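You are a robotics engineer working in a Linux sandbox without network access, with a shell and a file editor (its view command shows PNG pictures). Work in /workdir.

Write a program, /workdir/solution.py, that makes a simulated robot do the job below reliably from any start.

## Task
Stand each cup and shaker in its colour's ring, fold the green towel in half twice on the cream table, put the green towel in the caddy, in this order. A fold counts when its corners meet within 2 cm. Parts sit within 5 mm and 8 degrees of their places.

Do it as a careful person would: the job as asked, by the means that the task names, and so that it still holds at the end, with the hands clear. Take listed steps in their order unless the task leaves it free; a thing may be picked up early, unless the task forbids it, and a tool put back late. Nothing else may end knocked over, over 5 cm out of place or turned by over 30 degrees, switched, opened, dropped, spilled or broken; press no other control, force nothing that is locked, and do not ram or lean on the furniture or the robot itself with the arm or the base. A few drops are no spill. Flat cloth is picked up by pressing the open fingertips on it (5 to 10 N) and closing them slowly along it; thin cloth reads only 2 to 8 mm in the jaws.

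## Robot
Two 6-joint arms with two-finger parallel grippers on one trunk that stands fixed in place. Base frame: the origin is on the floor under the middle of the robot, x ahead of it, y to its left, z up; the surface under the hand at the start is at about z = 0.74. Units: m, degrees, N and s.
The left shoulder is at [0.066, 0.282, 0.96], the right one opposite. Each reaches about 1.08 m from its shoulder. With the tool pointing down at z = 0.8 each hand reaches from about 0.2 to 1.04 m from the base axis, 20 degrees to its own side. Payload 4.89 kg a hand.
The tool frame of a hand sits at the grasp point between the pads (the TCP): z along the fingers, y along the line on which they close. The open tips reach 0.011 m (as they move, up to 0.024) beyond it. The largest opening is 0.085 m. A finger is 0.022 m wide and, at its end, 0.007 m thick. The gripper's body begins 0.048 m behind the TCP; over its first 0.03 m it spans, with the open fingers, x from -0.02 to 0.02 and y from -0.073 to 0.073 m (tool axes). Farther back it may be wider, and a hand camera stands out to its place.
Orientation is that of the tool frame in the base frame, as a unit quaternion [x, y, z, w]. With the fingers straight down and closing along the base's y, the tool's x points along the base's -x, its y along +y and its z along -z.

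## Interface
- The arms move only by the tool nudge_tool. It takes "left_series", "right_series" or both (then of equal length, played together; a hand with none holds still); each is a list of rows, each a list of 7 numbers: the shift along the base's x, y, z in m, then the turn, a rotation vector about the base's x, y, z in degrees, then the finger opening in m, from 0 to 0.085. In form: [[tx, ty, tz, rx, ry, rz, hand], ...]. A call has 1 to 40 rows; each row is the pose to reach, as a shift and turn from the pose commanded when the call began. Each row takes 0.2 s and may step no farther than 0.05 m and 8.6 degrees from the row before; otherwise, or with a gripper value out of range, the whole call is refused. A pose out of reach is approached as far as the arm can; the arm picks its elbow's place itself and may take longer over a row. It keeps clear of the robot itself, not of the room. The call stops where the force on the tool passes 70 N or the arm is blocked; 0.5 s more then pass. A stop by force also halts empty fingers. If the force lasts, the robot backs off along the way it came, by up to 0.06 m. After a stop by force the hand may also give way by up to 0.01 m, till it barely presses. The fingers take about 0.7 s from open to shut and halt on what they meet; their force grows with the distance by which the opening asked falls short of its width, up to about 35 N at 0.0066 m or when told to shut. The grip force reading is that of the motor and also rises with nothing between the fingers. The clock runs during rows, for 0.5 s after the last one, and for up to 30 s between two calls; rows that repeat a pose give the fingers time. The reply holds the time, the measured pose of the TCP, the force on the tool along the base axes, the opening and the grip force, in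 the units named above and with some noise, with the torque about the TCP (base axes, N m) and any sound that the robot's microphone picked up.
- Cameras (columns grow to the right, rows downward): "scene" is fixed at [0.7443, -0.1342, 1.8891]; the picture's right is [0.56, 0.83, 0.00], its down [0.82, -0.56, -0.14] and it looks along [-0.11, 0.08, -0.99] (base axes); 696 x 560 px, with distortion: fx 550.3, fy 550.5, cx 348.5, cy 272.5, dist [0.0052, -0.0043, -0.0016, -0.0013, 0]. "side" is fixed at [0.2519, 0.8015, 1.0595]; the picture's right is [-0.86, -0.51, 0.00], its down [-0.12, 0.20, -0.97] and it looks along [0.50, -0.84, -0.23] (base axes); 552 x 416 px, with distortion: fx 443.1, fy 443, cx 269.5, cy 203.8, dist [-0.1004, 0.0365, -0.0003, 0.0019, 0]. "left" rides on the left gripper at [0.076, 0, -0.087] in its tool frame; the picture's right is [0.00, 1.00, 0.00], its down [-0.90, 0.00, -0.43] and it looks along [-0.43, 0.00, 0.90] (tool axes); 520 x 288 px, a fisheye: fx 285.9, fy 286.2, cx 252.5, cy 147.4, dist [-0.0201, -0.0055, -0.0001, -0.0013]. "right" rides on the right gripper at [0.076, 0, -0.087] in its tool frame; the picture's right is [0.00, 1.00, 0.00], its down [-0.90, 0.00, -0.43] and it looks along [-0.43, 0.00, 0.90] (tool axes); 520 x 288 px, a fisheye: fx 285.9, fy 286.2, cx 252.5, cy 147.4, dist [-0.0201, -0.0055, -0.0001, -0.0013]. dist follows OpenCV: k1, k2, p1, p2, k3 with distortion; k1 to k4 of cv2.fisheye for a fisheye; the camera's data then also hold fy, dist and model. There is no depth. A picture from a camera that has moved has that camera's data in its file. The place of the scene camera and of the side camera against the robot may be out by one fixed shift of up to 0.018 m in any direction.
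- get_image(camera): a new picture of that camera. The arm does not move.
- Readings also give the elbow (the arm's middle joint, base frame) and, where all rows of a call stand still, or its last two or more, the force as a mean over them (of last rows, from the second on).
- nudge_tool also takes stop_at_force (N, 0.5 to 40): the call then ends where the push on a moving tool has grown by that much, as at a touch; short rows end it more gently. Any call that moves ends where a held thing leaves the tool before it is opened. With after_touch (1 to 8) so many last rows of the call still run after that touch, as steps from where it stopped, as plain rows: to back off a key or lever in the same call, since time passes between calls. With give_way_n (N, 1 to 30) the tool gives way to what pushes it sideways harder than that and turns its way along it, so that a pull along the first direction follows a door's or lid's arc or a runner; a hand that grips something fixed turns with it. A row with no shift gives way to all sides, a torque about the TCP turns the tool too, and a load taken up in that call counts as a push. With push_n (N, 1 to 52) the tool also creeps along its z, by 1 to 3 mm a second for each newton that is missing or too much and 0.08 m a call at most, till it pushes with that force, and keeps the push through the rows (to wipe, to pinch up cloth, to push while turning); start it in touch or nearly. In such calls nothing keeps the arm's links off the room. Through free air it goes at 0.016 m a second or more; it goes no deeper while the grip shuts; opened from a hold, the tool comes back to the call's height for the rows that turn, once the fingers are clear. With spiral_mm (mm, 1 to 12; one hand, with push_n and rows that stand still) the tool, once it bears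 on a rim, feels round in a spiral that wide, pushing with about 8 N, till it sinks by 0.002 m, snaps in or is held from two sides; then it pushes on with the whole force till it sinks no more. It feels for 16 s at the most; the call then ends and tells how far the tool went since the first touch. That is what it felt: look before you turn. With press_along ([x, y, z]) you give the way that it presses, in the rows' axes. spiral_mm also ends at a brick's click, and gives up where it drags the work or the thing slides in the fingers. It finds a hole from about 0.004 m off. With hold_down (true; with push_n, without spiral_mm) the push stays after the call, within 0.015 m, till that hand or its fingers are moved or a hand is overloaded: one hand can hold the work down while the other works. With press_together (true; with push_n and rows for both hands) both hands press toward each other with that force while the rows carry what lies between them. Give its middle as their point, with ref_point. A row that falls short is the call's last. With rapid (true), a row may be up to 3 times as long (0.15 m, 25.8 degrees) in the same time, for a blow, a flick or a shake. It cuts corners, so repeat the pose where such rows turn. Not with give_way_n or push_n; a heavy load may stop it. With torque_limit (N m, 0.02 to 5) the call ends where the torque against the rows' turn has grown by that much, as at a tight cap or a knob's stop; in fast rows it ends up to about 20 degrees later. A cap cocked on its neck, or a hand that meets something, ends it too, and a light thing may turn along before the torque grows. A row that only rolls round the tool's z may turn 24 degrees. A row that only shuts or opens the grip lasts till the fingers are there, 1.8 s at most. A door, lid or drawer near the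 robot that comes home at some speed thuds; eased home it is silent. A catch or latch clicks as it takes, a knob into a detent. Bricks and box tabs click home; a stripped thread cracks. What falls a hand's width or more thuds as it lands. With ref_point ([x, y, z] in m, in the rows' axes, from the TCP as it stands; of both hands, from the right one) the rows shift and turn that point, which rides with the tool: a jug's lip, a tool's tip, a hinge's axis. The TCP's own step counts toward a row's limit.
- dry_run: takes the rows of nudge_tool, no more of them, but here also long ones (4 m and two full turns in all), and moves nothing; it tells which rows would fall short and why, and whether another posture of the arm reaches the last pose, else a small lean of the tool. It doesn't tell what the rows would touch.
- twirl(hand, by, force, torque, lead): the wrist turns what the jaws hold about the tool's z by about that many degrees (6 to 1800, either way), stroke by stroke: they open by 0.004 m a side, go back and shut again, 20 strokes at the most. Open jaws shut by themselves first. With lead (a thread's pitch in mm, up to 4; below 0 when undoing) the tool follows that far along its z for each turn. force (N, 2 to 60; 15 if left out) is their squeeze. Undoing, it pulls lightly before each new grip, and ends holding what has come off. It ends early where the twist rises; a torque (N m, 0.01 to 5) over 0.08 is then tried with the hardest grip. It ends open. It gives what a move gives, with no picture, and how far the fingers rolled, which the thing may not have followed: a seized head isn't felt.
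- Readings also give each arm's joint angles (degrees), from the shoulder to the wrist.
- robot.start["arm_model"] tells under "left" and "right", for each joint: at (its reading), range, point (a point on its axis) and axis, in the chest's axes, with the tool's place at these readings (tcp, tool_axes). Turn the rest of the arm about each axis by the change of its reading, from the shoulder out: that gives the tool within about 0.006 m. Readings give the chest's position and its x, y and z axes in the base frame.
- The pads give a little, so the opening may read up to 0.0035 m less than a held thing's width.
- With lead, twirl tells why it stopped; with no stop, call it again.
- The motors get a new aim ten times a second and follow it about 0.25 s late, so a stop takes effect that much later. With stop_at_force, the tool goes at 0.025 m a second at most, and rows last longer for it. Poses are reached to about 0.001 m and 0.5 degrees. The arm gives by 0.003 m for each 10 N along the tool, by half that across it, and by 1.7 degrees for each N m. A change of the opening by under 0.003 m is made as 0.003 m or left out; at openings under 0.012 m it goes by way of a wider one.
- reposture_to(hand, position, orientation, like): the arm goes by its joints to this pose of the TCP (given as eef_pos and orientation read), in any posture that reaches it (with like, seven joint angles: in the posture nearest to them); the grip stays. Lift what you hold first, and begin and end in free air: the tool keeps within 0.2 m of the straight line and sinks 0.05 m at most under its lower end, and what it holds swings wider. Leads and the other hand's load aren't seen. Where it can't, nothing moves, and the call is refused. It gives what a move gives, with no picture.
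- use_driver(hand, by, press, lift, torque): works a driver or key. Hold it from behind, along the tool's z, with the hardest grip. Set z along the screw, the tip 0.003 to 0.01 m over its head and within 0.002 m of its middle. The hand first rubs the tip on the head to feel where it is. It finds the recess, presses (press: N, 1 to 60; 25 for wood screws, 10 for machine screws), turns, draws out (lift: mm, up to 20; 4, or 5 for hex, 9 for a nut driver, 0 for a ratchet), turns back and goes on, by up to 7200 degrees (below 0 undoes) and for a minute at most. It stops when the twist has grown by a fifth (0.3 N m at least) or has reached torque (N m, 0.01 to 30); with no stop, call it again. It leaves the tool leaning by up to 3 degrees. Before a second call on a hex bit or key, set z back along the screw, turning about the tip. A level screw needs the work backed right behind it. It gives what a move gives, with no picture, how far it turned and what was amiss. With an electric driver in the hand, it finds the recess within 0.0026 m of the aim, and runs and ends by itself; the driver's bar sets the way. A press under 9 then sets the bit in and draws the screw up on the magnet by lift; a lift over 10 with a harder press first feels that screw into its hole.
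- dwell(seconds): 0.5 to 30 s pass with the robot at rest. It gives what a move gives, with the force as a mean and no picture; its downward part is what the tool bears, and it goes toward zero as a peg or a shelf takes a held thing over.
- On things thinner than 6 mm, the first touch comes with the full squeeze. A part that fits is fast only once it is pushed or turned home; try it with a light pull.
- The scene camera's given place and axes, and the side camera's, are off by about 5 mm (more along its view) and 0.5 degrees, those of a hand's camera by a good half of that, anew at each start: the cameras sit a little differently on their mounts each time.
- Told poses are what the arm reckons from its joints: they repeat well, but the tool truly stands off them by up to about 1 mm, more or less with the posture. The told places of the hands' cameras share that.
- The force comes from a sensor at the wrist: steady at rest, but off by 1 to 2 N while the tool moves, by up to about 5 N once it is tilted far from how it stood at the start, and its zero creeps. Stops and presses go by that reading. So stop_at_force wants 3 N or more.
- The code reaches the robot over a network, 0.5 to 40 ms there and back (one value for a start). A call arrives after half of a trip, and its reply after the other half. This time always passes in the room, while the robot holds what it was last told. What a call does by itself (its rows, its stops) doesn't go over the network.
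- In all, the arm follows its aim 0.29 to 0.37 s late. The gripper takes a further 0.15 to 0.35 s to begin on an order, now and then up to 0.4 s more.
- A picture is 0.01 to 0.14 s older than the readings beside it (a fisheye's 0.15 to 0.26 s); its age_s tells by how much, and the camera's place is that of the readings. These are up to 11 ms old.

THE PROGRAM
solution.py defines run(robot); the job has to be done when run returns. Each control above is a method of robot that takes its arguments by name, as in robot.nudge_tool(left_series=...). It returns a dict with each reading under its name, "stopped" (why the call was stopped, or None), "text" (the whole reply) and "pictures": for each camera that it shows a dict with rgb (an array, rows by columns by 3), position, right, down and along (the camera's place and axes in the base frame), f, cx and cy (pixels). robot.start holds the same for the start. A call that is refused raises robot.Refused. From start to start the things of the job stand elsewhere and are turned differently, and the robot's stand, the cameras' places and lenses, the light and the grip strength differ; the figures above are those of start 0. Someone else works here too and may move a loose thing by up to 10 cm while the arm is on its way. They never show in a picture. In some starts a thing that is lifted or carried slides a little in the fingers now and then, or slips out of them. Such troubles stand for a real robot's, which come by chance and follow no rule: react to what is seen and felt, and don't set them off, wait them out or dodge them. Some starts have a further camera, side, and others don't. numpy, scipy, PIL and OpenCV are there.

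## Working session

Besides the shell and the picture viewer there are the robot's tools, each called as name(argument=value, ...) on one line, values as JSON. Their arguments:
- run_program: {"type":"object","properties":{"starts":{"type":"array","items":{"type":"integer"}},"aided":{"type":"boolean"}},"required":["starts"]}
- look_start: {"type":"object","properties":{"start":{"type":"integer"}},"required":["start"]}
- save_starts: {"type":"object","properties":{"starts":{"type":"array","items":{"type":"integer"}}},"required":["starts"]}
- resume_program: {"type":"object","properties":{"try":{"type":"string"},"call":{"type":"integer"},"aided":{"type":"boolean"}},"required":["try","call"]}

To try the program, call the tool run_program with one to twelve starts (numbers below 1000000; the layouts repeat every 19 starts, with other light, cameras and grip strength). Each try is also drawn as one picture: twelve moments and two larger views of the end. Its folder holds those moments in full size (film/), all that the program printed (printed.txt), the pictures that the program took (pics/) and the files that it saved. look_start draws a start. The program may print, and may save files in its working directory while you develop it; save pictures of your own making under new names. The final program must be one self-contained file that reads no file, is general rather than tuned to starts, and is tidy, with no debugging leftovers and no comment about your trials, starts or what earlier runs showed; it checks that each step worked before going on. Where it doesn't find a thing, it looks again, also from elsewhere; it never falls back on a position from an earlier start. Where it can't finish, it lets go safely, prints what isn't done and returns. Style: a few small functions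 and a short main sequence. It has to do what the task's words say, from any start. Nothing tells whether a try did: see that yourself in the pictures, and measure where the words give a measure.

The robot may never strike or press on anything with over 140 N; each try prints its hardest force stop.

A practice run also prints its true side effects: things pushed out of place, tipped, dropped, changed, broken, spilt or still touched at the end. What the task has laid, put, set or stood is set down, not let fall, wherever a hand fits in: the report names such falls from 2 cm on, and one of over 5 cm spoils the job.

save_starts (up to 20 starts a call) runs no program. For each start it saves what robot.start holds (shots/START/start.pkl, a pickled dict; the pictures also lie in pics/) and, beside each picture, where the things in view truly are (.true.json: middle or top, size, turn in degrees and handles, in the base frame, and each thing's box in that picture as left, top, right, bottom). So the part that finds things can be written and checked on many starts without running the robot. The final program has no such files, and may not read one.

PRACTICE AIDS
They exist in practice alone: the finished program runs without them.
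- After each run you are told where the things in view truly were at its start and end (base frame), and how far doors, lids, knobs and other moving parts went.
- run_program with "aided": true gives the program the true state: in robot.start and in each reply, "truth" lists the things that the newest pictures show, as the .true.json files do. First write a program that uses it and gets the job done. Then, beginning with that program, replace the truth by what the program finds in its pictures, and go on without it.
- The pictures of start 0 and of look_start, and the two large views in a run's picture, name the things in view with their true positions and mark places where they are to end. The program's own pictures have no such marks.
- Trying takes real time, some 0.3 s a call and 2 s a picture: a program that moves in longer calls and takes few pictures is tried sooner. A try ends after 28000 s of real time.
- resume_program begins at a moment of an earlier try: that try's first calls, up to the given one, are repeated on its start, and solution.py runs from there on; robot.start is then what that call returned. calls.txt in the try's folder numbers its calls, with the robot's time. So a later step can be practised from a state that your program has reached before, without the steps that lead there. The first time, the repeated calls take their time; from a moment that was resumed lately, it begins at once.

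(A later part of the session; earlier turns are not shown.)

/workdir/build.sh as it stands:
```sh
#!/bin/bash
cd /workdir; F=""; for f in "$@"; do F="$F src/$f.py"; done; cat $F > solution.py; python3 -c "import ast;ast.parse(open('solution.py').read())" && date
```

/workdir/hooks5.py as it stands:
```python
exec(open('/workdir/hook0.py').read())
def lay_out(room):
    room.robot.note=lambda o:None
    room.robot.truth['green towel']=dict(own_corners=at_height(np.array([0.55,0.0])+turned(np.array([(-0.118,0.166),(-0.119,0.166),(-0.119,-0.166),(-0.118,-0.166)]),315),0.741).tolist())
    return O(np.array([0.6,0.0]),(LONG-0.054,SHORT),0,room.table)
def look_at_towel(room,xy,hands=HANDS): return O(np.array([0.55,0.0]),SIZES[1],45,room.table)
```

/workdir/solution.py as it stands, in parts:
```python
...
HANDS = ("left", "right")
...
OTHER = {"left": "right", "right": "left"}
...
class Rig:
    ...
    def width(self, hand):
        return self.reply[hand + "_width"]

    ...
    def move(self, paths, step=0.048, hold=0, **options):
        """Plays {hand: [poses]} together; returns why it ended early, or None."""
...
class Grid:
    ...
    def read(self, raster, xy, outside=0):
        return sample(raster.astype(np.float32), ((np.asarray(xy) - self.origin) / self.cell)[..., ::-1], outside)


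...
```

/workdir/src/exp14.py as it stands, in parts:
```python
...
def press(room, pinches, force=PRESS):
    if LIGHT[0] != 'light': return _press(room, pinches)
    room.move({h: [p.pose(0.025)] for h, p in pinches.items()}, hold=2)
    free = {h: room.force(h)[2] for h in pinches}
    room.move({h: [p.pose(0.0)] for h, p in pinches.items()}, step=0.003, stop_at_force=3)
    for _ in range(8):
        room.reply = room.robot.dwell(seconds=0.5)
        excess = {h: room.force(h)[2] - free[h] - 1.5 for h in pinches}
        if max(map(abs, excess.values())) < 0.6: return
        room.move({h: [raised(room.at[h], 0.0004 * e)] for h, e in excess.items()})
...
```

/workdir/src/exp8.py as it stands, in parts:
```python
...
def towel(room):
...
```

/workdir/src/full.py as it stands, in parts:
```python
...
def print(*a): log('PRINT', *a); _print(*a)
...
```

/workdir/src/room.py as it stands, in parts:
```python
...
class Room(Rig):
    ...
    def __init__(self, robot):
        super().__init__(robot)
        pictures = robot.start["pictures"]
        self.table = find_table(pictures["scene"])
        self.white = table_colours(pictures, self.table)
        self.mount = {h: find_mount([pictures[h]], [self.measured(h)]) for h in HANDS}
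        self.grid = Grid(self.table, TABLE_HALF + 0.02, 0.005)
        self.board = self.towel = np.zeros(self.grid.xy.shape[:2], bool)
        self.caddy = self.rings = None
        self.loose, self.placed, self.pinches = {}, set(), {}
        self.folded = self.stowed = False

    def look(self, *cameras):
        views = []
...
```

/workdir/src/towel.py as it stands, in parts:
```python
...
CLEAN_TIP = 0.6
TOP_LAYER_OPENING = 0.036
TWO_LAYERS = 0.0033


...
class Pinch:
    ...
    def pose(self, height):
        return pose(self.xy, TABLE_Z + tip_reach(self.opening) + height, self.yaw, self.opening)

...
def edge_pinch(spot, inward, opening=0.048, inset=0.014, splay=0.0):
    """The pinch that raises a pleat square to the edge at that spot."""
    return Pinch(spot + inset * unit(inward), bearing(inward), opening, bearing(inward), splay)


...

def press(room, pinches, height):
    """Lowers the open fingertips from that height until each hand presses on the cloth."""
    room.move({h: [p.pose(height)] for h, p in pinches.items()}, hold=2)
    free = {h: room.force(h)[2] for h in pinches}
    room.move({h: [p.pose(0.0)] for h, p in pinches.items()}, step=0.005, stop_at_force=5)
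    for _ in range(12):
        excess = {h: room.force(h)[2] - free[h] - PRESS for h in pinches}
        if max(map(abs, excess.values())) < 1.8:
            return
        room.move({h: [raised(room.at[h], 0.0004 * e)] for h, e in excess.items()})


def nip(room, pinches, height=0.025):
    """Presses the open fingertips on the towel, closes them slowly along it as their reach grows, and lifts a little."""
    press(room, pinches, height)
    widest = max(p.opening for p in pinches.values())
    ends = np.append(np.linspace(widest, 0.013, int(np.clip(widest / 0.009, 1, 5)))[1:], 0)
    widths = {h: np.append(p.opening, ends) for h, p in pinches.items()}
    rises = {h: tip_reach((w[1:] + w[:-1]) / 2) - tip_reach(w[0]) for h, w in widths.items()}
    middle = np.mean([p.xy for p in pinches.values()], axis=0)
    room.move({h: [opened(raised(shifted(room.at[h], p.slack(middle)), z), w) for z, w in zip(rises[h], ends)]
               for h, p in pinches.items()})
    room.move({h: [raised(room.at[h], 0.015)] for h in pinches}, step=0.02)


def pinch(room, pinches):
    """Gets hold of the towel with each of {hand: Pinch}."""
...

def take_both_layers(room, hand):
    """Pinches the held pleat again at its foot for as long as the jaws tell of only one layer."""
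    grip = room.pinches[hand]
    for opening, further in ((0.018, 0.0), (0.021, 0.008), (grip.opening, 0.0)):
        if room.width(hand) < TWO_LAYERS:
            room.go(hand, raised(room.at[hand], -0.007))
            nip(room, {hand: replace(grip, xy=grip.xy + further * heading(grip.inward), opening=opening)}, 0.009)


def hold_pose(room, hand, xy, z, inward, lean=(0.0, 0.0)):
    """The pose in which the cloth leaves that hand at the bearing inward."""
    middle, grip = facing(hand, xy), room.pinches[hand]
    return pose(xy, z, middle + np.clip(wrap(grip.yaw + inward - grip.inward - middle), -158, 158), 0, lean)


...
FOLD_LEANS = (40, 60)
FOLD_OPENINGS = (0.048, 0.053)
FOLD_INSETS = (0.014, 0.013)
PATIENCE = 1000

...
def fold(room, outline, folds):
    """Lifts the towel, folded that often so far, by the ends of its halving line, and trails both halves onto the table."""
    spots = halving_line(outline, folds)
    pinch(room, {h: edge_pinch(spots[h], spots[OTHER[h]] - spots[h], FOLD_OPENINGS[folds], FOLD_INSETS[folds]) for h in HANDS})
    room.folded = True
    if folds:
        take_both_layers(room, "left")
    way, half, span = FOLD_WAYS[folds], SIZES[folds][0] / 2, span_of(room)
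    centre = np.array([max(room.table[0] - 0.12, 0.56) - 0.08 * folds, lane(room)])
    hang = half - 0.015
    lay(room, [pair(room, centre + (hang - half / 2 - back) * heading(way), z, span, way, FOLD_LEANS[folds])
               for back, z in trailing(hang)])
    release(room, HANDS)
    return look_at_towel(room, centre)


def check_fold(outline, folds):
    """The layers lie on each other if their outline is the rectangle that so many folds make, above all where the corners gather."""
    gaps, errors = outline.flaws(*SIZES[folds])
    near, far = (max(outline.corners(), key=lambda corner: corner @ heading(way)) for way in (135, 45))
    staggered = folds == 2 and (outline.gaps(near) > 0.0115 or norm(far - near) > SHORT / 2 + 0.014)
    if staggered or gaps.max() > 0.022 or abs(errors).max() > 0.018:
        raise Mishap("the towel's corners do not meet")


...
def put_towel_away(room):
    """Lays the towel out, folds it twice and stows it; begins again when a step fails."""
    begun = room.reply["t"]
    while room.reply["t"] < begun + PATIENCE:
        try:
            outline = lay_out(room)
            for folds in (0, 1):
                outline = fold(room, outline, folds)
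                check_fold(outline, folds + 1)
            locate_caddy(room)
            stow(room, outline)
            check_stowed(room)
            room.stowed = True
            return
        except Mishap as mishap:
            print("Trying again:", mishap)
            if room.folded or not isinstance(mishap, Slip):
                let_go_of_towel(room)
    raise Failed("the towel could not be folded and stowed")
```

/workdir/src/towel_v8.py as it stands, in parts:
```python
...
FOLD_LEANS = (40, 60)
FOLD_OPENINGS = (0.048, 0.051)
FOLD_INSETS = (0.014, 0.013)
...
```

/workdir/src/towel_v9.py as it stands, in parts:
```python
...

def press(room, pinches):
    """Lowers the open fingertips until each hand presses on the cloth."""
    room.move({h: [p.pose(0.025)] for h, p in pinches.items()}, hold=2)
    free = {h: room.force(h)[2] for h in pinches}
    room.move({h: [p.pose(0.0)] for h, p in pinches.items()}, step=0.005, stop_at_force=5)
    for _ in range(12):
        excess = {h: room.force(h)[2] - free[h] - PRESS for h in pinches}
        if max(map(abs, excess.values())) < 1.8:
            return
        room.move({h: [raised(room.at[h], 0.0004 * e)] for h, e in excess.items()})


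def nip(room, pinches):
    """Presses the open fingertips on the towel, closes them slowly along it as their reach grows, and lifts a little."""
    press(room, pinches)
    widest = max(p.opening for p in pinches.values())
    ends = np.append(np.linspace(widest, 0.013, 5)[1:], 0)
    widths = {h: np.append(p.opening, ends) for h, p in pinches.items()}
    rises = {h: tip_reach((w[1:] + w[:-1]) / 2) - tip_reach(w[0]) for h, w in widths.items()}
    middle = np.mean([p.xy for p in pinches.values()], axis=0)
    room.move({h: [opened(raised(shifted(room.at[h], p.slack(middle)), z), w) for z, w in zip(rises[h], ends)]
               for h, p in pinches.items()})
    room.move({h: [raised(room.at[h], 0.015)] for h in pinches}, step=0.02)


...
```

```bash
cd /workdir; cp src/towel.py src/towel_v10.py; python3 - <<'E'
import re
s=open('src/towel.py').read()
def rep(a,b):
    global s
    assert s.count(a)==1,a
    s=s.replace(a,b)
a=s.index('def take_both_layers'); b=s.index('def hold_pose'); s=s[:a]+s[b:]
rep('TOP_LAYER_OPENING = 0.036\nTWO_LAYERS = 0.0033\n','TOP_LAYER_OPENING = 0.04\n')
rep('''def press(room, pinches, height):
    """Lowers the open fingertips from that height until each hand presses on the cloth."""
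    room.move({h: [p.pose(height)] for h, p in pinches.items()}, hold=2)''','''def press(room, pinches):
    """Lowers the open fingertips until each hand presses on the cloth."""
    room.move({h: [p.pose(0.025)] for h, p in pinches.items()}, hold=2)''')
rep('def nip(room, pinches, height=0.025):','def nip(room, pinches):')
rep('    press(room, pinches, height)\n','    press(room, pinches)\n')
rep('int(np.clip(widest / 0.009, 1, 5))','min(int(widest / 0.009), 5)')
rep('FOLD_OPENINGS = (0.048, 0.053)','FOLD_OPENINGS = (0.048, 0.051)')
rep('PATIENCE = 1000','TWO_LAYERS = 0.0031\nLAST_ATTEMPT_S = 1500')
rep('''    pinch(room, {h: edge_pinch(spots[h], spots[OTHER[h]] - spots[h], FOLD_OPENINGS[folds], FOLD_INSETS[folds]) for h in HANDS})
    room.folded = True
    if folds:
        take_both_layers(room, "left")
''','''    opening = FOLD_OPENINGS[folds] + folds * 0.004 * min(room.thin_grips, 2)
    pinch(room, {h: edge_pinch(spots[h], spots[OTHER[h]] - spots[h], opening, FOLD_INSETS[folds]) for h in HANDS})
    room.folded = True
    if folds and room.width("left") < TWO_LAYERS:
        room.thin_grips += 1
''')
rep('''    """Lifts the towel, folded that often so far, by the ends of its halving line, and trails both halves onto the table."""''',
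'''    """Lifts the towel, folded that often so far, by the ends of its halving line, and trails both halves onto the table.

    If the jaws catch only one of two layers, they take a wider bite the next time.
    """''')
rep('SHORT / 2 + 0.014','SHORT / 2 + 0.0125')
rep('gaps.max() > 0.022 or abs(errors).max() > 0.018','gaps.max() > 0.02 or errors.max() > 0.015 or errors.min() < -0.018')
rep('''    begun = room.reply["t"]
    while room.reply["t"] < begun + PATIENCE:''','''    deadline = max(LAST_ATTEMPT_S, room.reply["t"] + 600)
    while room.reply["t"] < deadline:''')
open('src/towel.py','w').write(s)
r=open('src/room.py').read()
assert r.count('        self.folded = self.stowed = False\n')==1
open('src/room.py','w').write(r.replace('        self.folded = self.stowed = False\n','        self.folded = self.stowed = False\n        self.thin_grips = 0\n'))
E
cat src/exp20.py | grep -n "take_both" ; ./build.sh core vision pieces caddy move plan room handle cloth towel main dev full only exp20; timeout 300 python3 t_fake.py 3 "$(cat hooks5.py)" 2>&1 | tail -8 | cut -c1-200; ./build.sh core vision pieces caddy move plan room handle cloth towel main; python3 -m pyflakes solution.py 2>&1 | head; python3 -c "import solution"; wc solution.py; grep -n "truth\|open(\|START\|log(\|time\." solution.py | head; grep -n '"t"' solution.py
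```

```text
Trying again: the towel's corners do not meet
Trying again: the towel's corners do not meet
Trying again: the towel's corners do not meet
Trying again: the towel's corners do not meet
Trying again: the towel's corners do not meet
Trying again: the towel's corners do not meet
Stopped: the towel could not be folded and stowed
Not done: the red cup is not in its ring; the yellow cup is not in its ring; the blue cup is not in its ring; the orange cup is not in its ring; the purple shaker is not in its ring; the green shaker 
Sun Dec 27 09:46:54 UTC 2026
python3.13: No module named pyflakes
 1814 10607 86453 solution.py
305:    r, g, b = np.moveaxis(np.log(np.asarray(rgb, np.float32) + 4), -1, 0)
483:    top = grid.view(picture, np.log(picture["rgb"].astype(np.float32).mean(axis=2) + 10), TABLE_Z, np.nan)
1720:    If the jaws catch only one of two layers, they take a wider bite the next time.
1781:    deadline = max(LAST_ATTEMPT_S, room.reply["t"] + 600)
1782:    while room.reply["t"] < deadline:
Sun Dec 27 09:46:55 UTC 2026
```

```bash
cd /workdir; python3 - <<'E'
import ast,re,builtins
s=open('solution.py').read(); t=ast.parse(s)
names=[]
for n in ast.walk(t):
    if isinstance(n,(ast.FunctionDef,ast.ClassDef)): names.append(n.name)
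for n in t.body:
    if isinstance(n,ast.Assign):
        names+=[x.id for tt in n.targets for x in ast.walk(tt) if isinstance(x,ast.Name)]
    if isinstance(n,(ast.Import,ast.ImportFrom)): names+=[a.asname or a.name for a in n.names]
print('unused',[n for n in set(names) if len(re.findall(r'\b'+n+r'\b',s))<2])
import solution,dis,types
def walk(c):
    for i in dis.get_instructions(c):
        if i.opname=='LOAD_GLOBAL' and not hasattr(solution,i.argval) and not hasattr(builtins,i.argval): print('undefined',i.argval,c.co_name)
    for k in c.co_consts:
        if isinstance(k,types.CodeType): walk(k)
walk(compile(s,'s','exec'))
E
grep -n '#' solution.py | cut -c1-170; sed -n 1,40p solution.py; sed -n 1712,1814p solution.py; cp solution.py final_v2.py
```

```text
unused []
78:# ---------------------------------------------------------------- arms
79:# A pose is [x, y, z, lean_x, lean_y, yaw, opening]: the tool hangs straight down, is turned by
80:# yaw about the vertical, and then its wrist leans toward (lean_x, lean_y) by that many degrees.
253:# ---------------------------------------------------------------- cameras
493:# ---------------------------------------------------------------- cups and shakers
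721:# ---------------------------------------------------------------- the caddy
788:# ---------------------------------------------------------------- getting about
831:# ---------------------------------------------------------------- planning grasps
862:# ---------------------------------------------------------------- what is where
1004:# ---------------------------------------------------------------- moving cups and shakers
1232:# ---------------------------------------------------------------- seeing the towel
1325:# ---------------------------------------------------------------- holding the towel
1518:# ---------------------------------------------------------------- spreading the towel
1695:# ---------------------------------------------------------------- folding the towel and putting it away
1800:# ---------------------------------------------------------------- the job
"""Stands the cups and shakers in their rings, folds the towel twice and lays it in the caddy."""
from collections import Counter
from contextlib import suppress
from copy import copy
from dataclasses import dataclass, replace

import cv2
import numpy as np
from scipy import ndimage
from scipy.optimize import linear_sum_assignment
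from scipy.spatial import cKDTree
from scipy.spatial.transform import Rotation as Rot

HANDS = ("left", "right")
SIDE = {"left": 1.0, "right": -1.0}
OTHER = {"left": "right", "right": "left"}
UP = np.array([0.0, 0.0, 1.0])
TABLE_Z = 0.74
TABLE_HALF = np.array([0.4, 0.6])
FULL_OPEN = 0.085


class Failed(Exception):
    """A step did not work and cannot be repaired."""


class Mishap(Exception):
    """A step did not work and can be begun again."""


class Unseen(Mishap):
    """What was looked for is not in the pictures."""


class Slip(Mishap):
    """A hand has lost the towel."""


def norm(v):
    return np.linalg.norm(v, axis=-1)
    middle = ends.mean(axis=0)
    stripes = heading(np.mean([outline.stripe_bearing(middle + 0.55 * (end - middle)) % 180 for end in ends]))
    return {h: middle + dot(end - middle, stripes) * stripes for h, end in zip(HANDS, ends)}


def fold(room, outline, folds):
    """Lifts the towel, folded that often so far, by the ends of its halving line, and trails both halves onto the table.

    If the jaws catch only one of two layers, they take a wider bite the next time.
    """
    spots = halving_line(outline, folds)
    opening = FOLD_OPENINGS[folds] + folds * 0.004 * min(room.thin_grips, 2)
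    pinch(room, {h: edge_pinch(spots[h], spots[OTHER[h]] - spots[h], opening, FOLD_INSETS[folds]) for h in HANDS})
    room.folded = True
    if folds and room.width("left") < TWO_LAYERS:
        room.thin_grips += 1
    way, half, span = FOLD_WAYS[folds], SIZES[folds][0] / 2, span_of(room)
    centre = np.array([max(room.table[0] - 0.12, 0.56) - 0.08 * folds, lane(room)])
    hang = half - 0.015
    lay(room, [pair(room, centre + (hang - half / 2 - back) * heading(way), z, span, way, FOLD_LEANS[folds])
               for back, z in trailing(hang)])
    release(room, HANDS)
    return look_at_towel(room, centre)


def check_fold(outline, folds):
    """The layers lie on each other if their outline is the rectangle that so many folds make, above all where the corners gather."""
    gaps, errors = outline.flaws(*SIZES[folds])
    near, far = (max(outline.corners(), key=lambda corner: corner @ heading(way)) for way in (135, 45))
    staggered = folds == 2 and (outline.gaps(near) > 0.0115 or norm(far - near) > SHORT / 2 + 0.0125)
    if staggered or gaps.max() > 0.02 or errors.max() > 0.015 or errors.min() < -0.018:
        raise Mishap("the towel's corners do not meet")


def stow(room, outline):
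    """Draws the folded towel by its closed corner over the caddy's wall into the compartment."""
    corners, half, inset = outline.corners(), np.array(SIZES[2][::-1]) * (0.5, -0.5), 0.02
    way = room.caddy.yaw + bearing(half)
    lead = np.argmax(corners @ heading(-45))
    inward = unit(unit(corners[(lead + 1) % 4] - corners[lead]) + unit(corners[lead - 1] - corners[lead]))
    aim = bearing(inward) + wrap(way - bearing(corners[lead] - corners[lead - 2]))
    room.park("left")
    pinch(room, {"right": Pinch(corners[lead] + inset * inward, bearing(inward), 0.06).suited("right", aim)})
    end = room.caddy.world(COMPARTMENT + half) + (0.006 - inset) * heading(way)
    carry(room, *({"right": hold_pose(room, "right", end - back * heading(way), z, aim)}
                  for back, z in ((0.37, 0.84), (0.12, 0.84), (0, 0.785))), step=0.02)
    release(room, ["right"], 0.785)


def check_stowed(room):
    views = look_around(room, room.caddy.world(COMPARTMENT), 0.28, [0])
    outline = outline_in(room, views or room.overview(), CADDY_FLOOR + 0.006)
    outside = abs(turned(outline.rim - room.caddy.centre, -room.caddy.yaw) - COMPARTMENT) - COMPARTMENT_HALF
    gaps, errors = outline.flaws(*SIZES[2])
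    if outside.max() > 0.018 or gaps.max() > 0.028 or errors.max() > 0.028 or outline.area < 0.85 * np.prod(SIZES[2]):
        raise Mishap("the towel does not lie folded in the caddy")


def let_go_of_towel(room):
    """Sets down whatever the hands hold of the towel, in the middle of the table."""
    held = holding(room)
    if held:
        by = np.array([max(room.table[0] - 0.15, 0.5), lane(room)]) - np.mean([room.at[h][:2] for h in held], axis=0)
        room.move({h: [over(room.at[h]), shifted(over(room.at[h]), by)] for h in held})
        release(room, held, 0.8)


def put_towel_away(room):
    """Lays the towel out, folds it twice and stows it; begins again when a step fails."""
    deadline = max(LAST_ATTEMPT_S, room.reply["t"] + 600)
    while room.reply["t"] < deadline:
        try:
            outline = lay_out(room)
            for folds in (0, 1):
                outline = fold(room, outline, folds)
                check_fold(outline, folds + 1)
            locate_caddy(room)
            stow(room, outline)
            check_stowed(room)
            room.stowed = True
            return
        except Mishap as mishap:
            print("Trying again:", mishap)
            if room.folded or not isinstance(mishap, Slip):
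                let_go_of_towel(room)
    raise Failed("the towel could not be folded and stowed")


# ---------------------------------------------------------------- the job

def run(robot):
    room = Room(robot)
    try:
        stand_pieces(room)
        put_towel_away(room)
        check_rings(room)
    except (Failed, Mishap) as trouble:
        print("Stopped:", trouble)
    let_go_of_towel(room)
    room.park(*HANDS)
    undone = [f"the {piece.name} is not in its ring" for piece in PIECES if piece.name not in room.placed]
    undone += [] if room.stowed else ["the towel is not folded and in the caddy"]
    print("Not done: " + "; ".join(undone) if undone else "Done.")
```

run_program(starts=[202,203,204,205,206,207,208,209,210,211])

```text
start 202: the program ran to its end; ended at 883 s after 455 calls; force stops 0; side effects: none; picture: runs/038_start202/film.png
truly, at the start (base frame, m): red picnic cup middle [0.8, 0.398, 0.78], turned -50.0 degrees; yellow picnic cup middle [0.628, 0.36, 0.783], turned 76.0 degrees; blue picnic cup middle [0.881, 0.341, 0.783], turned -90.0 degrees; orange picnic cup middle [0.711, 0.341, 0.783], turned -90.0 degrees; salt shaker middle [0.68, 0.251, 0.784], turned -15.0 degrees; pepper shaker middle [0.975, 0.248, 0.756], turned -94.0 degrees; herb shaker middle [0.746, 0.168, 0.756], turned 1.0 degrees; spice shaker middle [0.809, 0.238, 0.784], turned -72.0 degrees; green towel middle [0.794, -0.071, 0.762], its own corners [[0.839, -0.006, 0.751], [0.891, -0.137, 0.744], [0.8, -0.131, 0.821], [0.712, 0.065, 0.741]], 27% lying open; cream table top [0.689, -0.089, 0.74], turned 90.0 degrees; caddy top [0.692, -0.479, 0.746], turned -90.0 degrees; cup board middle [0.754, 0.301, 0.744], turned -90.0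 degrees; green outlet valve middle [0.739, 0.615, 0.757], turned -90.0 degrees; caddy middle [0.754, -0.479, 0.758], turned -90.0 degrees; chrome valve cover middle [0.809, 0.615, 0.759], turned -90.0 degrees
truly, at the end (base frame, m): red picnic cup middle [0.894, -0.37, 0.781], turned 172.0 degrees; yellow picnic cup middle [0.892, -0.44, 0.781], turned 16.0 degrees; blue picnic cup middle [0.895, -0.51, 0.781], turned 120.0 degrees; orange picnic cup middle [0.894, -0.581, 0.781], turned 171.0 degrees; salt shaker middle [0.828, -0.37, 0.782], turned -60.0 degrees; pepper shaker middle [0.829, -0.44, 0.782], turned 132.0 degrees; herb shaker middle [0.83, -0.509, 0.782], turned -56.0 degrees; spice shaker middle [0.829, -0.579, 0.782], turned -147.0 degrees; green towel middle [0.704, -0.483, 0.75], its own corners [[0.634, -0.368, 0.756], [0.621, -0.371, 0.75], [0.623, -0.365, 0.749], [0.636, -0.359, 0.75]], 26% lying open; cream table top [0.689, -0.089, 0.74], turned 90.0 degrees; caddy top [0.692, -0.476, 0.746], turned -90.0 degrees; cup board middle [0.754, 0.301, 0.744], turned -90.0 degrees; caddy middle [0.754, -0.476, 0.758], turned -90.0 degrees
Trying again: the arm was stopped on its way
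Trying again: the towel slipped
Done.

start 203: the program ran to its end; ended at 1864 s after 866 calls; force stops 0; side effects: none; picture: runs/038_start203/film.png
truly, at the start (base frame, m): red picnic cup middle [0.863, 0.195, 0.783], turned -108.0 degrees; yellow picnic cup middle [0.716, 0.298, 0.781], turned 87.0 degrees; blue picnic cup middle [0.96, 0.195, 0.783], turned -67.0 degrees; orange picnic cup middle [0.782, 0.221, 0.783], turned -108.0 degrees; salt shaker middle [0.726, 0.168, 0.784], turned -7.0 degrees; pepper shaker middle [0.625, 0.093, 0.756], turned -18.0 degrees; herb shaker middle [0.784, 0.129, 0.784], turned -180.0 degrees; spice shaker middle [0.689, 0.127, 0.784], turned 79.0 degrees; green towel middle [0.798, -0.204, 0.763], its own corners [[0.803, -0.128, 0.741], [0.911, -0.25, 0.743], [0.806, -0.22, 0.797], [0.715, -0.073, 0.741]], 26% lying open; cream table top [0.739, -0.189, 0.74], turned 90.0 degrees; caddy top [0.742, -0.579, 0.746], turned -90.0 degrees; cup board middle [0.81, 0.17, 0.744], turned -108.0 degrees
truly, at the end (base frame, m): red picnic cup middle [0.941, -0.472, 0.781], turned 147.0 degrees; yellow picnic cup middle [0.94, -0.543, 0.781], turned 12.0 degrees; blue picnic cup middle [0.94, -0.611, 0.781], turned 173.0 degrees; orange picnic cup middle [0.941, -0.681, 0.781], turned 177.0 degrees; salt shaker middle [0.876, -0.472, 0.782], turned -52.0 degrees; pepper shaker middle [0.876, -0.541, 0.782], turned -94.0 degrees; herb shaker middle [0.875, -0.612, 0.782], turned 117.0 degrees; spice shaker middle [0.875, -0.681, 0.782], turned -7.0 degrees; green towel middle [0.742, -0.584, 0.75], its own corners [[0.667, -0.463, 0.747], [0.661, -0.47, 0.747], [0.658, -0.474, 0.755],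 [0.676, -0.477, 0.764]], 26% lying open; cream table top [0.739, -0.189, 0.74], turned 90.0 degrees; caddy top [0.738, -0.576, 0.746], turned -90.0 degrees
Trying again: the towel's corners do not meet
Trying again: the towel's corners do not meet
Trying again: the towel's corners do not meet
Done.

start 204: the program ran to its end; ended at 942 s after 518 calls; force stops 0; side effects: none; picture: runs/038_start204/film.png
truly, at the start (base frame, m): red picnic cup middle [0.851, 0.435, 0.78], turned -95.0 degrees; yellow picnic cup middle [0.632, 0.379, 0.783], turned -90.0 degrees; blue picnic cup middle [0.923, 0.336, 0.783], turned 165.0 degrees; orange picnic cup middle [0.717, 0.379, 0.783], turned -90.0 degrees; salt shaker middle [0.843, 0.334, 0.784], turned -51.0 degrees; pepper shaker middle [0.853, 0.265, 0.784], turned 49.0 degrees; herb shaker middle [0.647, 0.281, 0.784], turned -128.0 degrees; spice shaker middle [0.778, 0.303, 0.784], turned 177.0 degrees; green towel middle [0.713, -0.018, 0.763], its own corners [[0.761, 0.041, 0.748], [0.789, -0.111, 0.743], [0.644, -0.105, 0.741], [0.691, 0.13, 0.741]], 27% lying open; cream table top [0.689, -0.039, 0.74], turned 90.0 degrees; caddy top [0.692, -0.429, 0.746], turned -90.0 degrees; cup board middle [0.76, 0.339, 0.744], turned -90.0 degrees; caddy middle [0.754, -0.429, 0.758], turned -90.0 degrees; green outlet valve middle [0.739, 0.665, 0.757], turned -90.0 degrees; chrome valve cover middle [0.809, 0.665, 0.759], turned -90.0 degrees
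truly, at the end (base frame, m): red picnic cup middle [0.889, -0.322, 0.781], turned 131.0 degrees; yellow picnic cup middle [0.891, -0.392, 0.781], turned -147.0 degrees; blue picnic cup middle [0.891, -0.461, 0.781], turned 28.0 degrees; orange picnic cup middle [0.891, -0.532, 0.781], turned 173.0 degrees; salt shaker middle [0.826, -0.324, 0.782], turned -126.0 degrees; pepper shaker middle [0.825, -0.394, 0.782], turned -11.0 degrees; herb shaker middle [0.825, -0.462, 0.782], turned 131.0 degrees; spice shaker middle [0.477, -0.04, 0.776], turned -49.0 degrees; green towel middle [0.713, -0.018, 0.763], its own corners [[0.761, 0.041, 0.748], [0.789, -0.111, 0.743], [0.644, -0.105, 0.741], [0.691, 0.13, 0.741]], 27% lying open; cream table top [0.689, -0.039, 0.74], turned 90.0 degrees; caddy top [0.688, -0.429, 0.746], turned -90.0 degrees; cup board middle [0.76, 0.339, 0.744], turned -90.0 degrees; caddy middle [0.75, -0.429, 0.758], turned -90.0 degrees
Trying again: the green shaker slipped
Trying again: the purple shaker slipped
Trying again: the purple shaker was not gripped
Trying again: the purple shaker was not gripped
Trying again: the purple shaker was not gripped
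Trying again: the purple shaker was not gripped
Trying again: the purple shaker was not gripped
Trying again: the purple shaker was not gripped
Stopped: the purple shaker is not where it was
Not done: the purple shaker is not in its ring; the towel is not folded and in the caddy

start 205: the program ran to its end; ended at 1133 s after 541 calls; force stops 0; side effects: none; picture: runs/038_start205/film.png
truly, at the start (base frame, m): red picnic cup middle [0.696, 0.241, 0.783], turned -90.0 degrees; yellow picnic cup middle [0.526, 0.241, 0.783], turned -90.0 degrees; blue picnic cup middle [0.786, 0.279, 0.783], turned -106.0 degrees; orange picnic cup middle [0.611, 0.241, 0.783], turned -90.0 degrees; salt shaker middle [0.584, 0.143, 0.784], turned -25.0 degrees; pepper shaker middle [0.877, 0.181, 0.756], turned -89.0 degrees; herb shaker middle [0.681, 0.18, 0.784], turned -6.0 degrees; spice shaker middle [0.7, 0.061, 0.756], turned 0.0 degrees; green towel middle [0.642, -0.162, 0.763], its own corners [[0.692, -0.101, 0.741], [0.713, -0.262, 0.744], [0.642, -0.201, 0.808], [0.671, -0.01, 0.741]], 26% lying open; cream table top [0.589, -0.189, 0.74], turned 90.0 degrees; caddy top [0.592, -0.579, 0.746], turned -90.0 degrees; caddy middle [0.654, -0.579, 0.758], turned -90.0 degrees; cup board middle [0.654, 0.201, 0.744], turned -90.0 degrees
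truly, at the end (base frame, m): red picnic cup middle [0.793, -0.473, 0.781], turned -151.0 degrees; yellow picnic cup middle [0.793, -0.544, 0.781], turned -167.0 degrees; blue picnic cup middle [0.792, -0.612, 0.781], turned 163.0 degrees; orange picnic cup middle [0.79, -0.681, 0.781], turned 149.0 degrees; salt shaker middle [0.728, -0.472, 0.782], turned -72.0 degrees; pepper shaker middle [0.726, -0.541, 0.782], turned 87.0 degrees; herb shaker middle [0.726, -0.611, 0.782], turned -67.0 degrees; spice shaker middle [0.726, -0.681, 0.782], turned -130.0 degrees; green towel middle [0.596, -0.587, 0.751], its own corners [[0.519, -0.47, 0.748], [0.523, -0.463, 0.747], [0.525, -0.474, 0.755], [0.516, -0.477, 0.753]], 25% lying open; cream table top [0.589, -0.189, 0.74], turned 90.0 degrees; caddy top [0.589, -0.574, 0.746], turned -91.0 degrees; cup board middle [0.654, 0.201, 0.744], turned -90.0 degrees; caddy middle [0.651, -0.575, 0.758], turned -91.0 degrees; green outlet valve middle [0.639, 0.515, 0.757], turned -90.0 degrees; chrome valve cover middle [0.709, 0.515, 0.759], turned -90.0 degrees; yellow ball cage middle [0.639, 0.595, 0.759], turned -90.0 degrees
Trying again: the yellow cup is not where it was
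Trying again: the towel's corners do not meet
Done.

start 206: the program ran to its end; ended at 1606 s after 820 calls; force stops 0; side effects: none; picture: runs/038_start206/film.png
truly, at the start (base frame, m): red picnic cup middle [0.808, 0.441, 0.783], turned -93.0 degrees; yellow picnic cup middle [0.643, 0.475, 0.783], turned 62.0 degrees; blue picnic cup middle [0.886, 0.468, 0.783], turned 85.0 degrees; orange picnic cup middle [0.723, 0.445, 0.783], turned -93.0 degrees; salt shaker middle [0.604, 0.344, 0.784], turned 178.0 degrees; pepper shaker middle [0.901, 0.324, 0.784], turned -94.0 degrees; herb shaker middle [0.668, 0.385, 0.784], turned -135.0 degrees; spice shaker middle [0.749, 0.356, 0.784], turned 178.0 degrees; green towel middle [0.728, 0.09, 0.761], its own corners [[0.751, 0.156, 0.741], [0.797, -0.001, 0.744], [0.744, 0.038, 0.791], [0.709, 0.222, 0.741]], 23% lying open; cream table top [0.689, 0.011, 0.74], turned 90.0 degrees; caddy top [0.692, -0.379, 0.746], turned -90.0 degrees; cup board middle [0.764, 0.403, 0.744], turned -93.0 degrees; caddy middle [0.754, -0.379, 0.758], turned -90.0 degrees
truly, at the end (base frame, m): red picnic cup middle [0.894, -0.273, 0.781], turned 177.0 degrees; yellow picnic cup middle [0.893, -0.341, 0.781], turned -85.0 degrees; blue picnic cup middle [0.894, -0.411, 0.781], turned -90.0 degrees; orange picnic cup middle [0.894, -0.483, 0.781], turned -62.0 degrees; salt shaker middle [0.828, -0.273, 0.782], turned 118.0 degrees; pepper shaker middle [0.829, -0.342, 0.782], turned 161.0 degrees; herb shaker middle [0.829, -0.412, 0.782], turned 135.0 degrees; spice shaker middle [0.83, -0.481, 0.782], turned 58.0 degrees; green towel middle [0.433, 0.015, 0.747], its own corners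 [[0.389, 0.164, 0.742], [0.384, 0.049, 0.743], [0.267, -0.011, 0.738], [0.389, 0.151, 0.758]], 35% lying open; cream table top [0.689, 0.011, 0.74], turned 90.0 degrees; caddy top [0.692, -0.378, 0.746], turned -90.0 degrees; cup board middle [0.764, 0.403, 0.744], turned -93.0 degrees; green outlet valve middle [0.739, 0.715, 0.757], turned -90.0 degrees
Trying again: the orange cup was not gripped
Trying again: the towel's corners do not meet
Trying again: the towel's corners do not meet
Trying again: the towel's corners do not meet
Trying again: the towel's corners do not meet
Stopped: the towel could not be folded and stowed
Not done: the towel is not folded and in the caddy

start 207: the program ran to its end; ended at 1497 s after 733 calls; force stops 0; side effects: none; picture: runs/038_start207/film.png
truly, at the start (base frame, m): red picnic cup middle [0.804, 0.231, 0.783], turned 40.0 degrees; yellow picnic cup middle [0.53, 0.365, 0.783], turned 92.0 degrees; blue picnic cup middle [0.832, 0.336, 0.781], turned -83.0 degrees; orange picnic cup middle [0.611, 0.341, 0.783], turned -90.0 degrees; salt shaker middle [0.644, 0.259, 0.784], turned 55.0 degrees; pepper shaker middle [0.726, 0.167, 0.756], turned -1.0 degrees; herb shaker middle [0.562, 0.246, 0.784], turned -162.0 degrees; spice shaker middle [0.439, 0.242, 0.756], turned 90.0 degrees; green towel middle [0.657, -0.046, 0.763], its own corners [[0.651, 0.027, 0.741], [0.771, -0.084, 0.744], [0.692, -0.078, 0.8], [0.536, 0.056, 0.741]], 26% lying open; cream table top [0.589, -0.089, 0.74], turned 90.0 degrees; caddy top [0.592, -0.479, 0.746], turned -90.0 degrees; cup board middle [0.654, 0.301, 0.744], turned -90.0 degrees; caddy middle [0.654, -0.479, 0.758], turned -90.0 degrees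; chrome valve cover middle [0.709, 0.615, 0.759], turned -90.0 degrees; green outlet valve middle [0.639, 0.615, 0.757], turned -90.0 degrees; orange plunger middle [0.844, 0.615, 0.797], turned -90.0 degrees
truly, at the end (base frame, m): red picnic cup middle [0.795, -0.374, 0.781], turned 9.0 degrees; yellow picnic cup middle [0.795, -0.444, 0.781], turned -54.0 degrees; blue picnic cup middle [0.794, -0.514, 0.781], turned 156.0 degrees; orange picnic cup middle [0.793, -0.583, 0.781], turned 101.0 degrees; salt shaker middle [0.731, -0.374, 0.782], turned -4.0 degrees; pepper shaker middle [0.73, -0.444, 0.782], turned -26.0 degrees; herb shaker middle [0.729, -0.513, 0.782], turned 102.0 degrees; spice shaker middle [0.728, -0.582, 0.782], turned 164.0 degrees; green towel middle [0.609, -0.499, 0.752], its own corners [[0.526, -0.379, 0.751], [0.545, -0.373, 0.747], [0.535, -0.39, 0.76], [0.526, -0.392, 0.751]], 25% lying open; cream table top [0.589, -0.089, 0.74], turned 90.0 degrees; caddy top [0.592, -0.477, 0.746], turned -91.0 degrees; cup board middle [0.654, 0.301, 0.744], turned -90.0 degrees; caddy middle [0.654, -0.478, 0.758], turned -91.0 degrees
Trying again: the yellow cup was not gripped
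Trying again: the arm was stopped on its way
Trying again: the arm was stopped on its way
Trying again: the purple shaker slipped
Trying again: the purple shaker slipped
Trying again: the towel lies in a heap
Done.

start 208: the program ran to its end; ended at 1679 s after 847 calls; force stops 0; side effects: none; picture: runs/038_start208/film.png
truly, at the start (base frame, m): red picnic cup middle [0.792, 0.348, 0.783], turned -86.0 degrees; yellow picnic cup middle [0.622, 0.336, 0.783], turned -86.0 degrees; blue picnic cup middle [0.877, 0.354, 0.783], turned -86.0 degrees; orange picnic cup middle [0.714, 0.37, 0.783], turned 17.0 degrees; salt shaker middle [0.885, 0.179, 0.756], turned 6.0 degrees; pepper shaker middle [0.853, 0.285, 0.784], turned -85.0 degrees; herb shaker middle [0.603, 0.238, 0.784], turned -141.0 degrees; spice shaker middle [0.775, 0.257, 0.784], turned 176.0 degrees; green towel middle [0.729, -0.004, 0.762], its own corners [[0.798, 0.04, 0.766], [0.796, -0.101, 0.743], [0.74, -0.066, 0.791], [0.713, 0.144, 0.741]], 23% lying open; cream table top [0.639, -0.089, 0.74], turned 90.0 degrees; caddy top [0.642, -0.479, 0.746], turned -90.0 degrees; cup board middle [0.753, 0.305, 0.744], turned -86.0 degrees; green outlet valve middle [0.689, 0.615, 0.757], turned -90.0 degrees; chrome valve cover middle [0.759, 0.615, 0.759], turned -90.0 degrees; caddy middle [0.704, -0.479, 0.758], turned -90.0 degrees
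truly, at the end (base frame, m): red picnic cup middle [0.843, -0.373, 0.781], turned 138.0 degrees; yellow picnic cup middle [0.841, -0.443, 0.781], turned -161.0 degrees; blue picnic cup middle [0.842, -0.512, 0.781], turned 107.0 degrees; orange picnic cup middle [0.842, -0.581, 0.781], turned -73.0 degrees; salt shaker middle [0.777, -0.371, 0.782], turned -71.0 degrees; pepper shaker middle [0.777, -0.441, 0.782], turned -174.0 degrees; herb shaker middle [0.777, -0.511, 0.782], turned 129.0 degrees; spice shaker middle [0.779, -0.581, 0.782], turned 86.0 degrees; green towel middle [0.464, -0.045, 0.744], its own corners [[0.39, 0.064, 0.741], [0.394, 0.045, 0.743], [0.372, 0.064, 0.741], [0.403, 0.077, 0.741]], 28% lying open; cream table top [0.639, -0.089, 0.74], turned 90.0 degrees; caddy top [0.64, -0.475, 0.746], turned -90.0 degrees; caddy middle [0.702, -0.476, 0.758], turned -90.0 degrees; green outlet valve middle [0.689, 0.615, 0.757], turned -90.0 degrees; cup board middle [0.753, 0.305, 0.744], turned -86.0 degrees
Trying again: the towel's corners do not meet
Trying again: the towel's corners do not meet
Trying again: the towel slipped
Trying again: the towel's corners do not meet
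Stopped: the towel could not be folded and stowed
Not done: the towel is not folded and in the caddy

start 209: the program ran to its end; ended at 1625 s after 799 calls; force stops 0; side effects: none; picture: runs/038_start209/film.png
truly, at the start (base frame, m): red picnic cup middle [0.746, 0.391, 0.783], turned -90.0 degrees; yellow picnic cup middle [0.576, 0.391, 0.783], turned -90.0 degrees; blue picnic cup middle [0.885, 0.379, 0.78], turned 60.0 degrees; orange picnic cup middle [0.661, 0.391, 0.783], turned -90.0 degrees; salt shaker middle [0.726, 0.213, 0.756], turned -1.0 degrees; pepper shaker middle [0.842, 0.274, 0.784], turned 76.0 degrees; herb shaker middle [0.576, 0.306, 0.784], turned -90.0 degrees; spice shaker middle [0.778, 0.325, 0.784], turned 13.0 degrees; green towel middle [0.666, 0.052, 0.762], its own corners [[0.666, 0.12, 0.741], [0.765, -0.012, 0.743], [0.693, 0.018, 0.794], [0.605, 0.182, 0.741]], 24% lying open; cream table top [0.639, -0.039, 0.74], turned 90.0 degrees; caddy top [0.642, -0.429, 0.746], turned -90.0 degrees; cup board middle [0.704, 0.351, 0.744], turned -90.0 degrees; caddy middle [0.704, -0.429, 0.758], turned -90.0 degrees
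truly, at the end (base frame, m): red picnic cup middle [0.846, -0.324, 0.781], turned 135.0 degrees; yellow picnic cup middle [0.844, -0.394, 0.781], turned -151.0 degrees; blue picnic cup middle [0.845, -0.463, 0.781], turned -93.0 degrees; orange picnic cup middle [0.844, -0.533, 0.781], turned 135.0 degrees; salt shaker middle [0.78, -0.323, 0.782], turned -71.0 degrees; pepper shaker middle [0.779, -0.391, 0.782], turned -14.0 degrees; herb shaker middle [0.779, -0.462, 0.782], turned 179.0 degrees; spice shaker middle [0.778, -0.531, 0.782], turned -108.0 degrees; green towel middle [0.459, -0.002, 0.744], its own corners [[0.374, 0.107, 0.747], [0.38, 0.107, 0.747], [0.394, 0.116, 0.741], [0.381, 0.112, 0.741]], 27% lying open; cream table top [0.639, -0.039, 0.74], turned 90.0 degrees; caddy top [0.642, -0.426, 0.746], turned -91.0 degrees; cup board middle [0.704, 0.351, 0.744], turned -90.0 degrees; caddy middle [0.704, -0.426, 0.758], turned -91.0 degrees; green outlet valve middle [0.689, 0.665, 0.757], turned -90.0 degrees
Trying again: the towel's corners do not meet
Trying again: the towel's corners do not meet
Trying again: the towel's corners do not meet
Trying again: the towel's corners do not meet
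Stopped: the towel could not be folded and stowed
Not done: the towel is not folded and in the caddy

start 210: the program ran to its end; ended at 1162 s after 560 calls; force stops 0; side effects: none; picture: runs/038_start210/film.png
truly, at the start (base frame, m): red picnic cup middle [0.777, 0.386, 0.783], turned -91.0 degrees; yellow picnic cup middle [0.607, 0.389, 0.783], turned -91.0 degrees; blue picnic cup middle [0.862, 0.384, 0.783], turned -91.0 degrees; orange picnic cup middle [0.698, 0.363, 0.783], turned 80.0 degrees; salt shaker middle [0.691, 0.303, 0.784], turned -91.0 degrees; pepper shaker middle [0.864, 0.27, 0.784], turned -142.0 degrees; herb shaker middle [0.632, 0.297, 0.784], turned -155.0 degrees; spice shaker middle [0.796, 0.312, 0.784], turned 156.0 degrees; green towel middle [0.699, -0.051, 0.763], its own corners [[0.741, 0.027, 0.741], [0.79, -0.123, 0.742], [0.714, -0.108, 0.81], [0.62, 0.071, 0.742]], 24% lying open; cream table top [0.639, -0.039, 0.74], turned 90.0 degrees; caddy top [0.642, -0.429, 0.746], turned -90.0 degrees; cup board middle [0.734, 0.347, 0.744], turned -91.0 degrees; caddy middle [0.704, -0.429, 0.758], turned -90.0 degrees
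truly, at the end (base frame, m): red picnic cup middle [0.831, -0.315, 0.781], turned 133.0 degrees; yellow picnic cup middle [0.833, -0.383, 0.781], turned -150.0 degrees; blue picnic cup middle [0.835, -0.452, 0.781], turned 119.0 degrees; orange picnic cup middle [0.835, -0.525, 0.781], turned -58.0 degrees; salt shaker middle [0.766, -0.314, 0.782], turned -136.0 degrees; pepper shaker middle [0.767, -0.384, 0.782], turned 127.0 degrees; herb shaker middle [0.77, -0.454, 0.782], turned 115.0 degrees; spice shaker middle [0.77, -0.524, 0.782], turned 37.0 degrees; green towel middle [0.639, -0.44, 0.75], its own corners [[0.552, -0.328, 0.749], [0.561, -0.327, 0.747], [0.561, -0.331, 0.763], [0.568, -0.348, 0.754]], 26% lying open; cream table top [0.639, -0.039, 0.74], turned 90.0 degrees; caddy top [0.63, -0.423, 0.746], turned -89.0 degrees; caddy middle [0.692, -0.422, 0.758], turned -89.0 degrees; cup board middle [0.734, 0.347, 0.744], turned -91.0 degrees; green outlet valve middle [0.689, 0.665, 0.757], turned -90.0 degrees
Trying again: the towel slipped
Trying again: the towel's corners do not meet
Done.

start 211: the program ran to its end; ended at 1727 s after 807 calls; force stops 0; side effects: none; picture: runs/038_start211/film.png
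truly, at the start (base frame, m): red picnic cup middle [0.702, 0.319, 0.783], turned -93.0 degrees; yellow picnic cup middle [0.532, 0.327, 0.783], turned -93.0 degrees; blue picnic cup middle [0.773, 0.338, 0.783], turned 85.0 degrees; orange picnic cup middle [0.617, 0.323, 0.783], turned -93.0 degrees; salt shaker middle [0.582, 0.249, 0.784], turned -10.0 degrees; pepper shaker middle [0.787, 0.21, 0.784], turned 5.0 degrees; herb shaker middle [0.528, 0.242, 0.784], turned -93.0 degrees; spice shaker middle [0.721, 0.255, 0.784], turned 70.0 degrees; green towel middle [0.665, -0.093, 0.762], its own corners [[0.695, -0.024, 0.741], [0.749, -0.178, 0.744], [0.688, -0.137, 0.783], [0.649, 0.045, 0.741]], 25% lying open; cream table top [0.589, -0.139, 0.74], turned 90.0 degrees; caddy top [0.592, -0.529, 0.746], turned -90.0 degrees; cup board middle [0.658, 0.281, 0.744], turned -93.0 degrees; caddy middle [0.654, -0.529, 0.758], turned -90.0 degrees; green outlet valve middle [0.639, 0.565, 0.757], turned -90.0 degrees; chrome valve cover middle [0.709, 0.565, 0.759], turned -90.0 degrees
truly, at the end (base frame, m): red picnic cup middle [0.792, -0.421, 0.781], turned 162.0 degrees; yellow picnic cup middle [0.791, -0.493, 0.781], turned -153.0 degrees; blue picnic cup middle [0.791, -0.561, 0.781], turned -67.0 degrees; orange picnic cup middle [0.791, -0.631, 0.781], turned 132.0 degrees; salt shaker middle [0.727, -0.421, 0.782], turned -71.0 degrees; pepper shaker middle [0.725, -0.49, 0.782], turned -25.0 degrees; herb shaker middle [0.727, -0.561, 0.782], turned 177.0 degrees; spice shaker middle [0.724, -0.63, 0.782], turned -21.0 degrees; green towel middle [0.602, -0.535, 0.751], its own corners [[0.525, -0.414, 0.747], [0.559, -0.404, 0.747], [0.531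, -0.422, 0.754], [0.523, -0.425, 0.755]], 26% lying open; cream table top [0.589, -0.139, 0.74], turned 90.0 degrees; caddy top [0.588, -0.526, 0.746], turned -90.0 degrees; cup board middle [0.658, 0.281, 0.744], turned -93.0 degrees; caddy middle [0.65, -0.526, 0.758], turned -90.0 degrees; green outlet valve middle [0.639, 0.565, 0.757], turned -90.0 degrees; chrome valve cover middle [0.709, 0.565, 0.759], turned -90.0 degrees; yellow ball cage middle [0.639, 0.645, 0.759], turned -90.0 degrees
Trying again: the towel's corners do not meet
Trying again: the towel lies in a heap
Trying again: the towel's corners do not meet
Trying again: the towel lies in a heap
Done.
```

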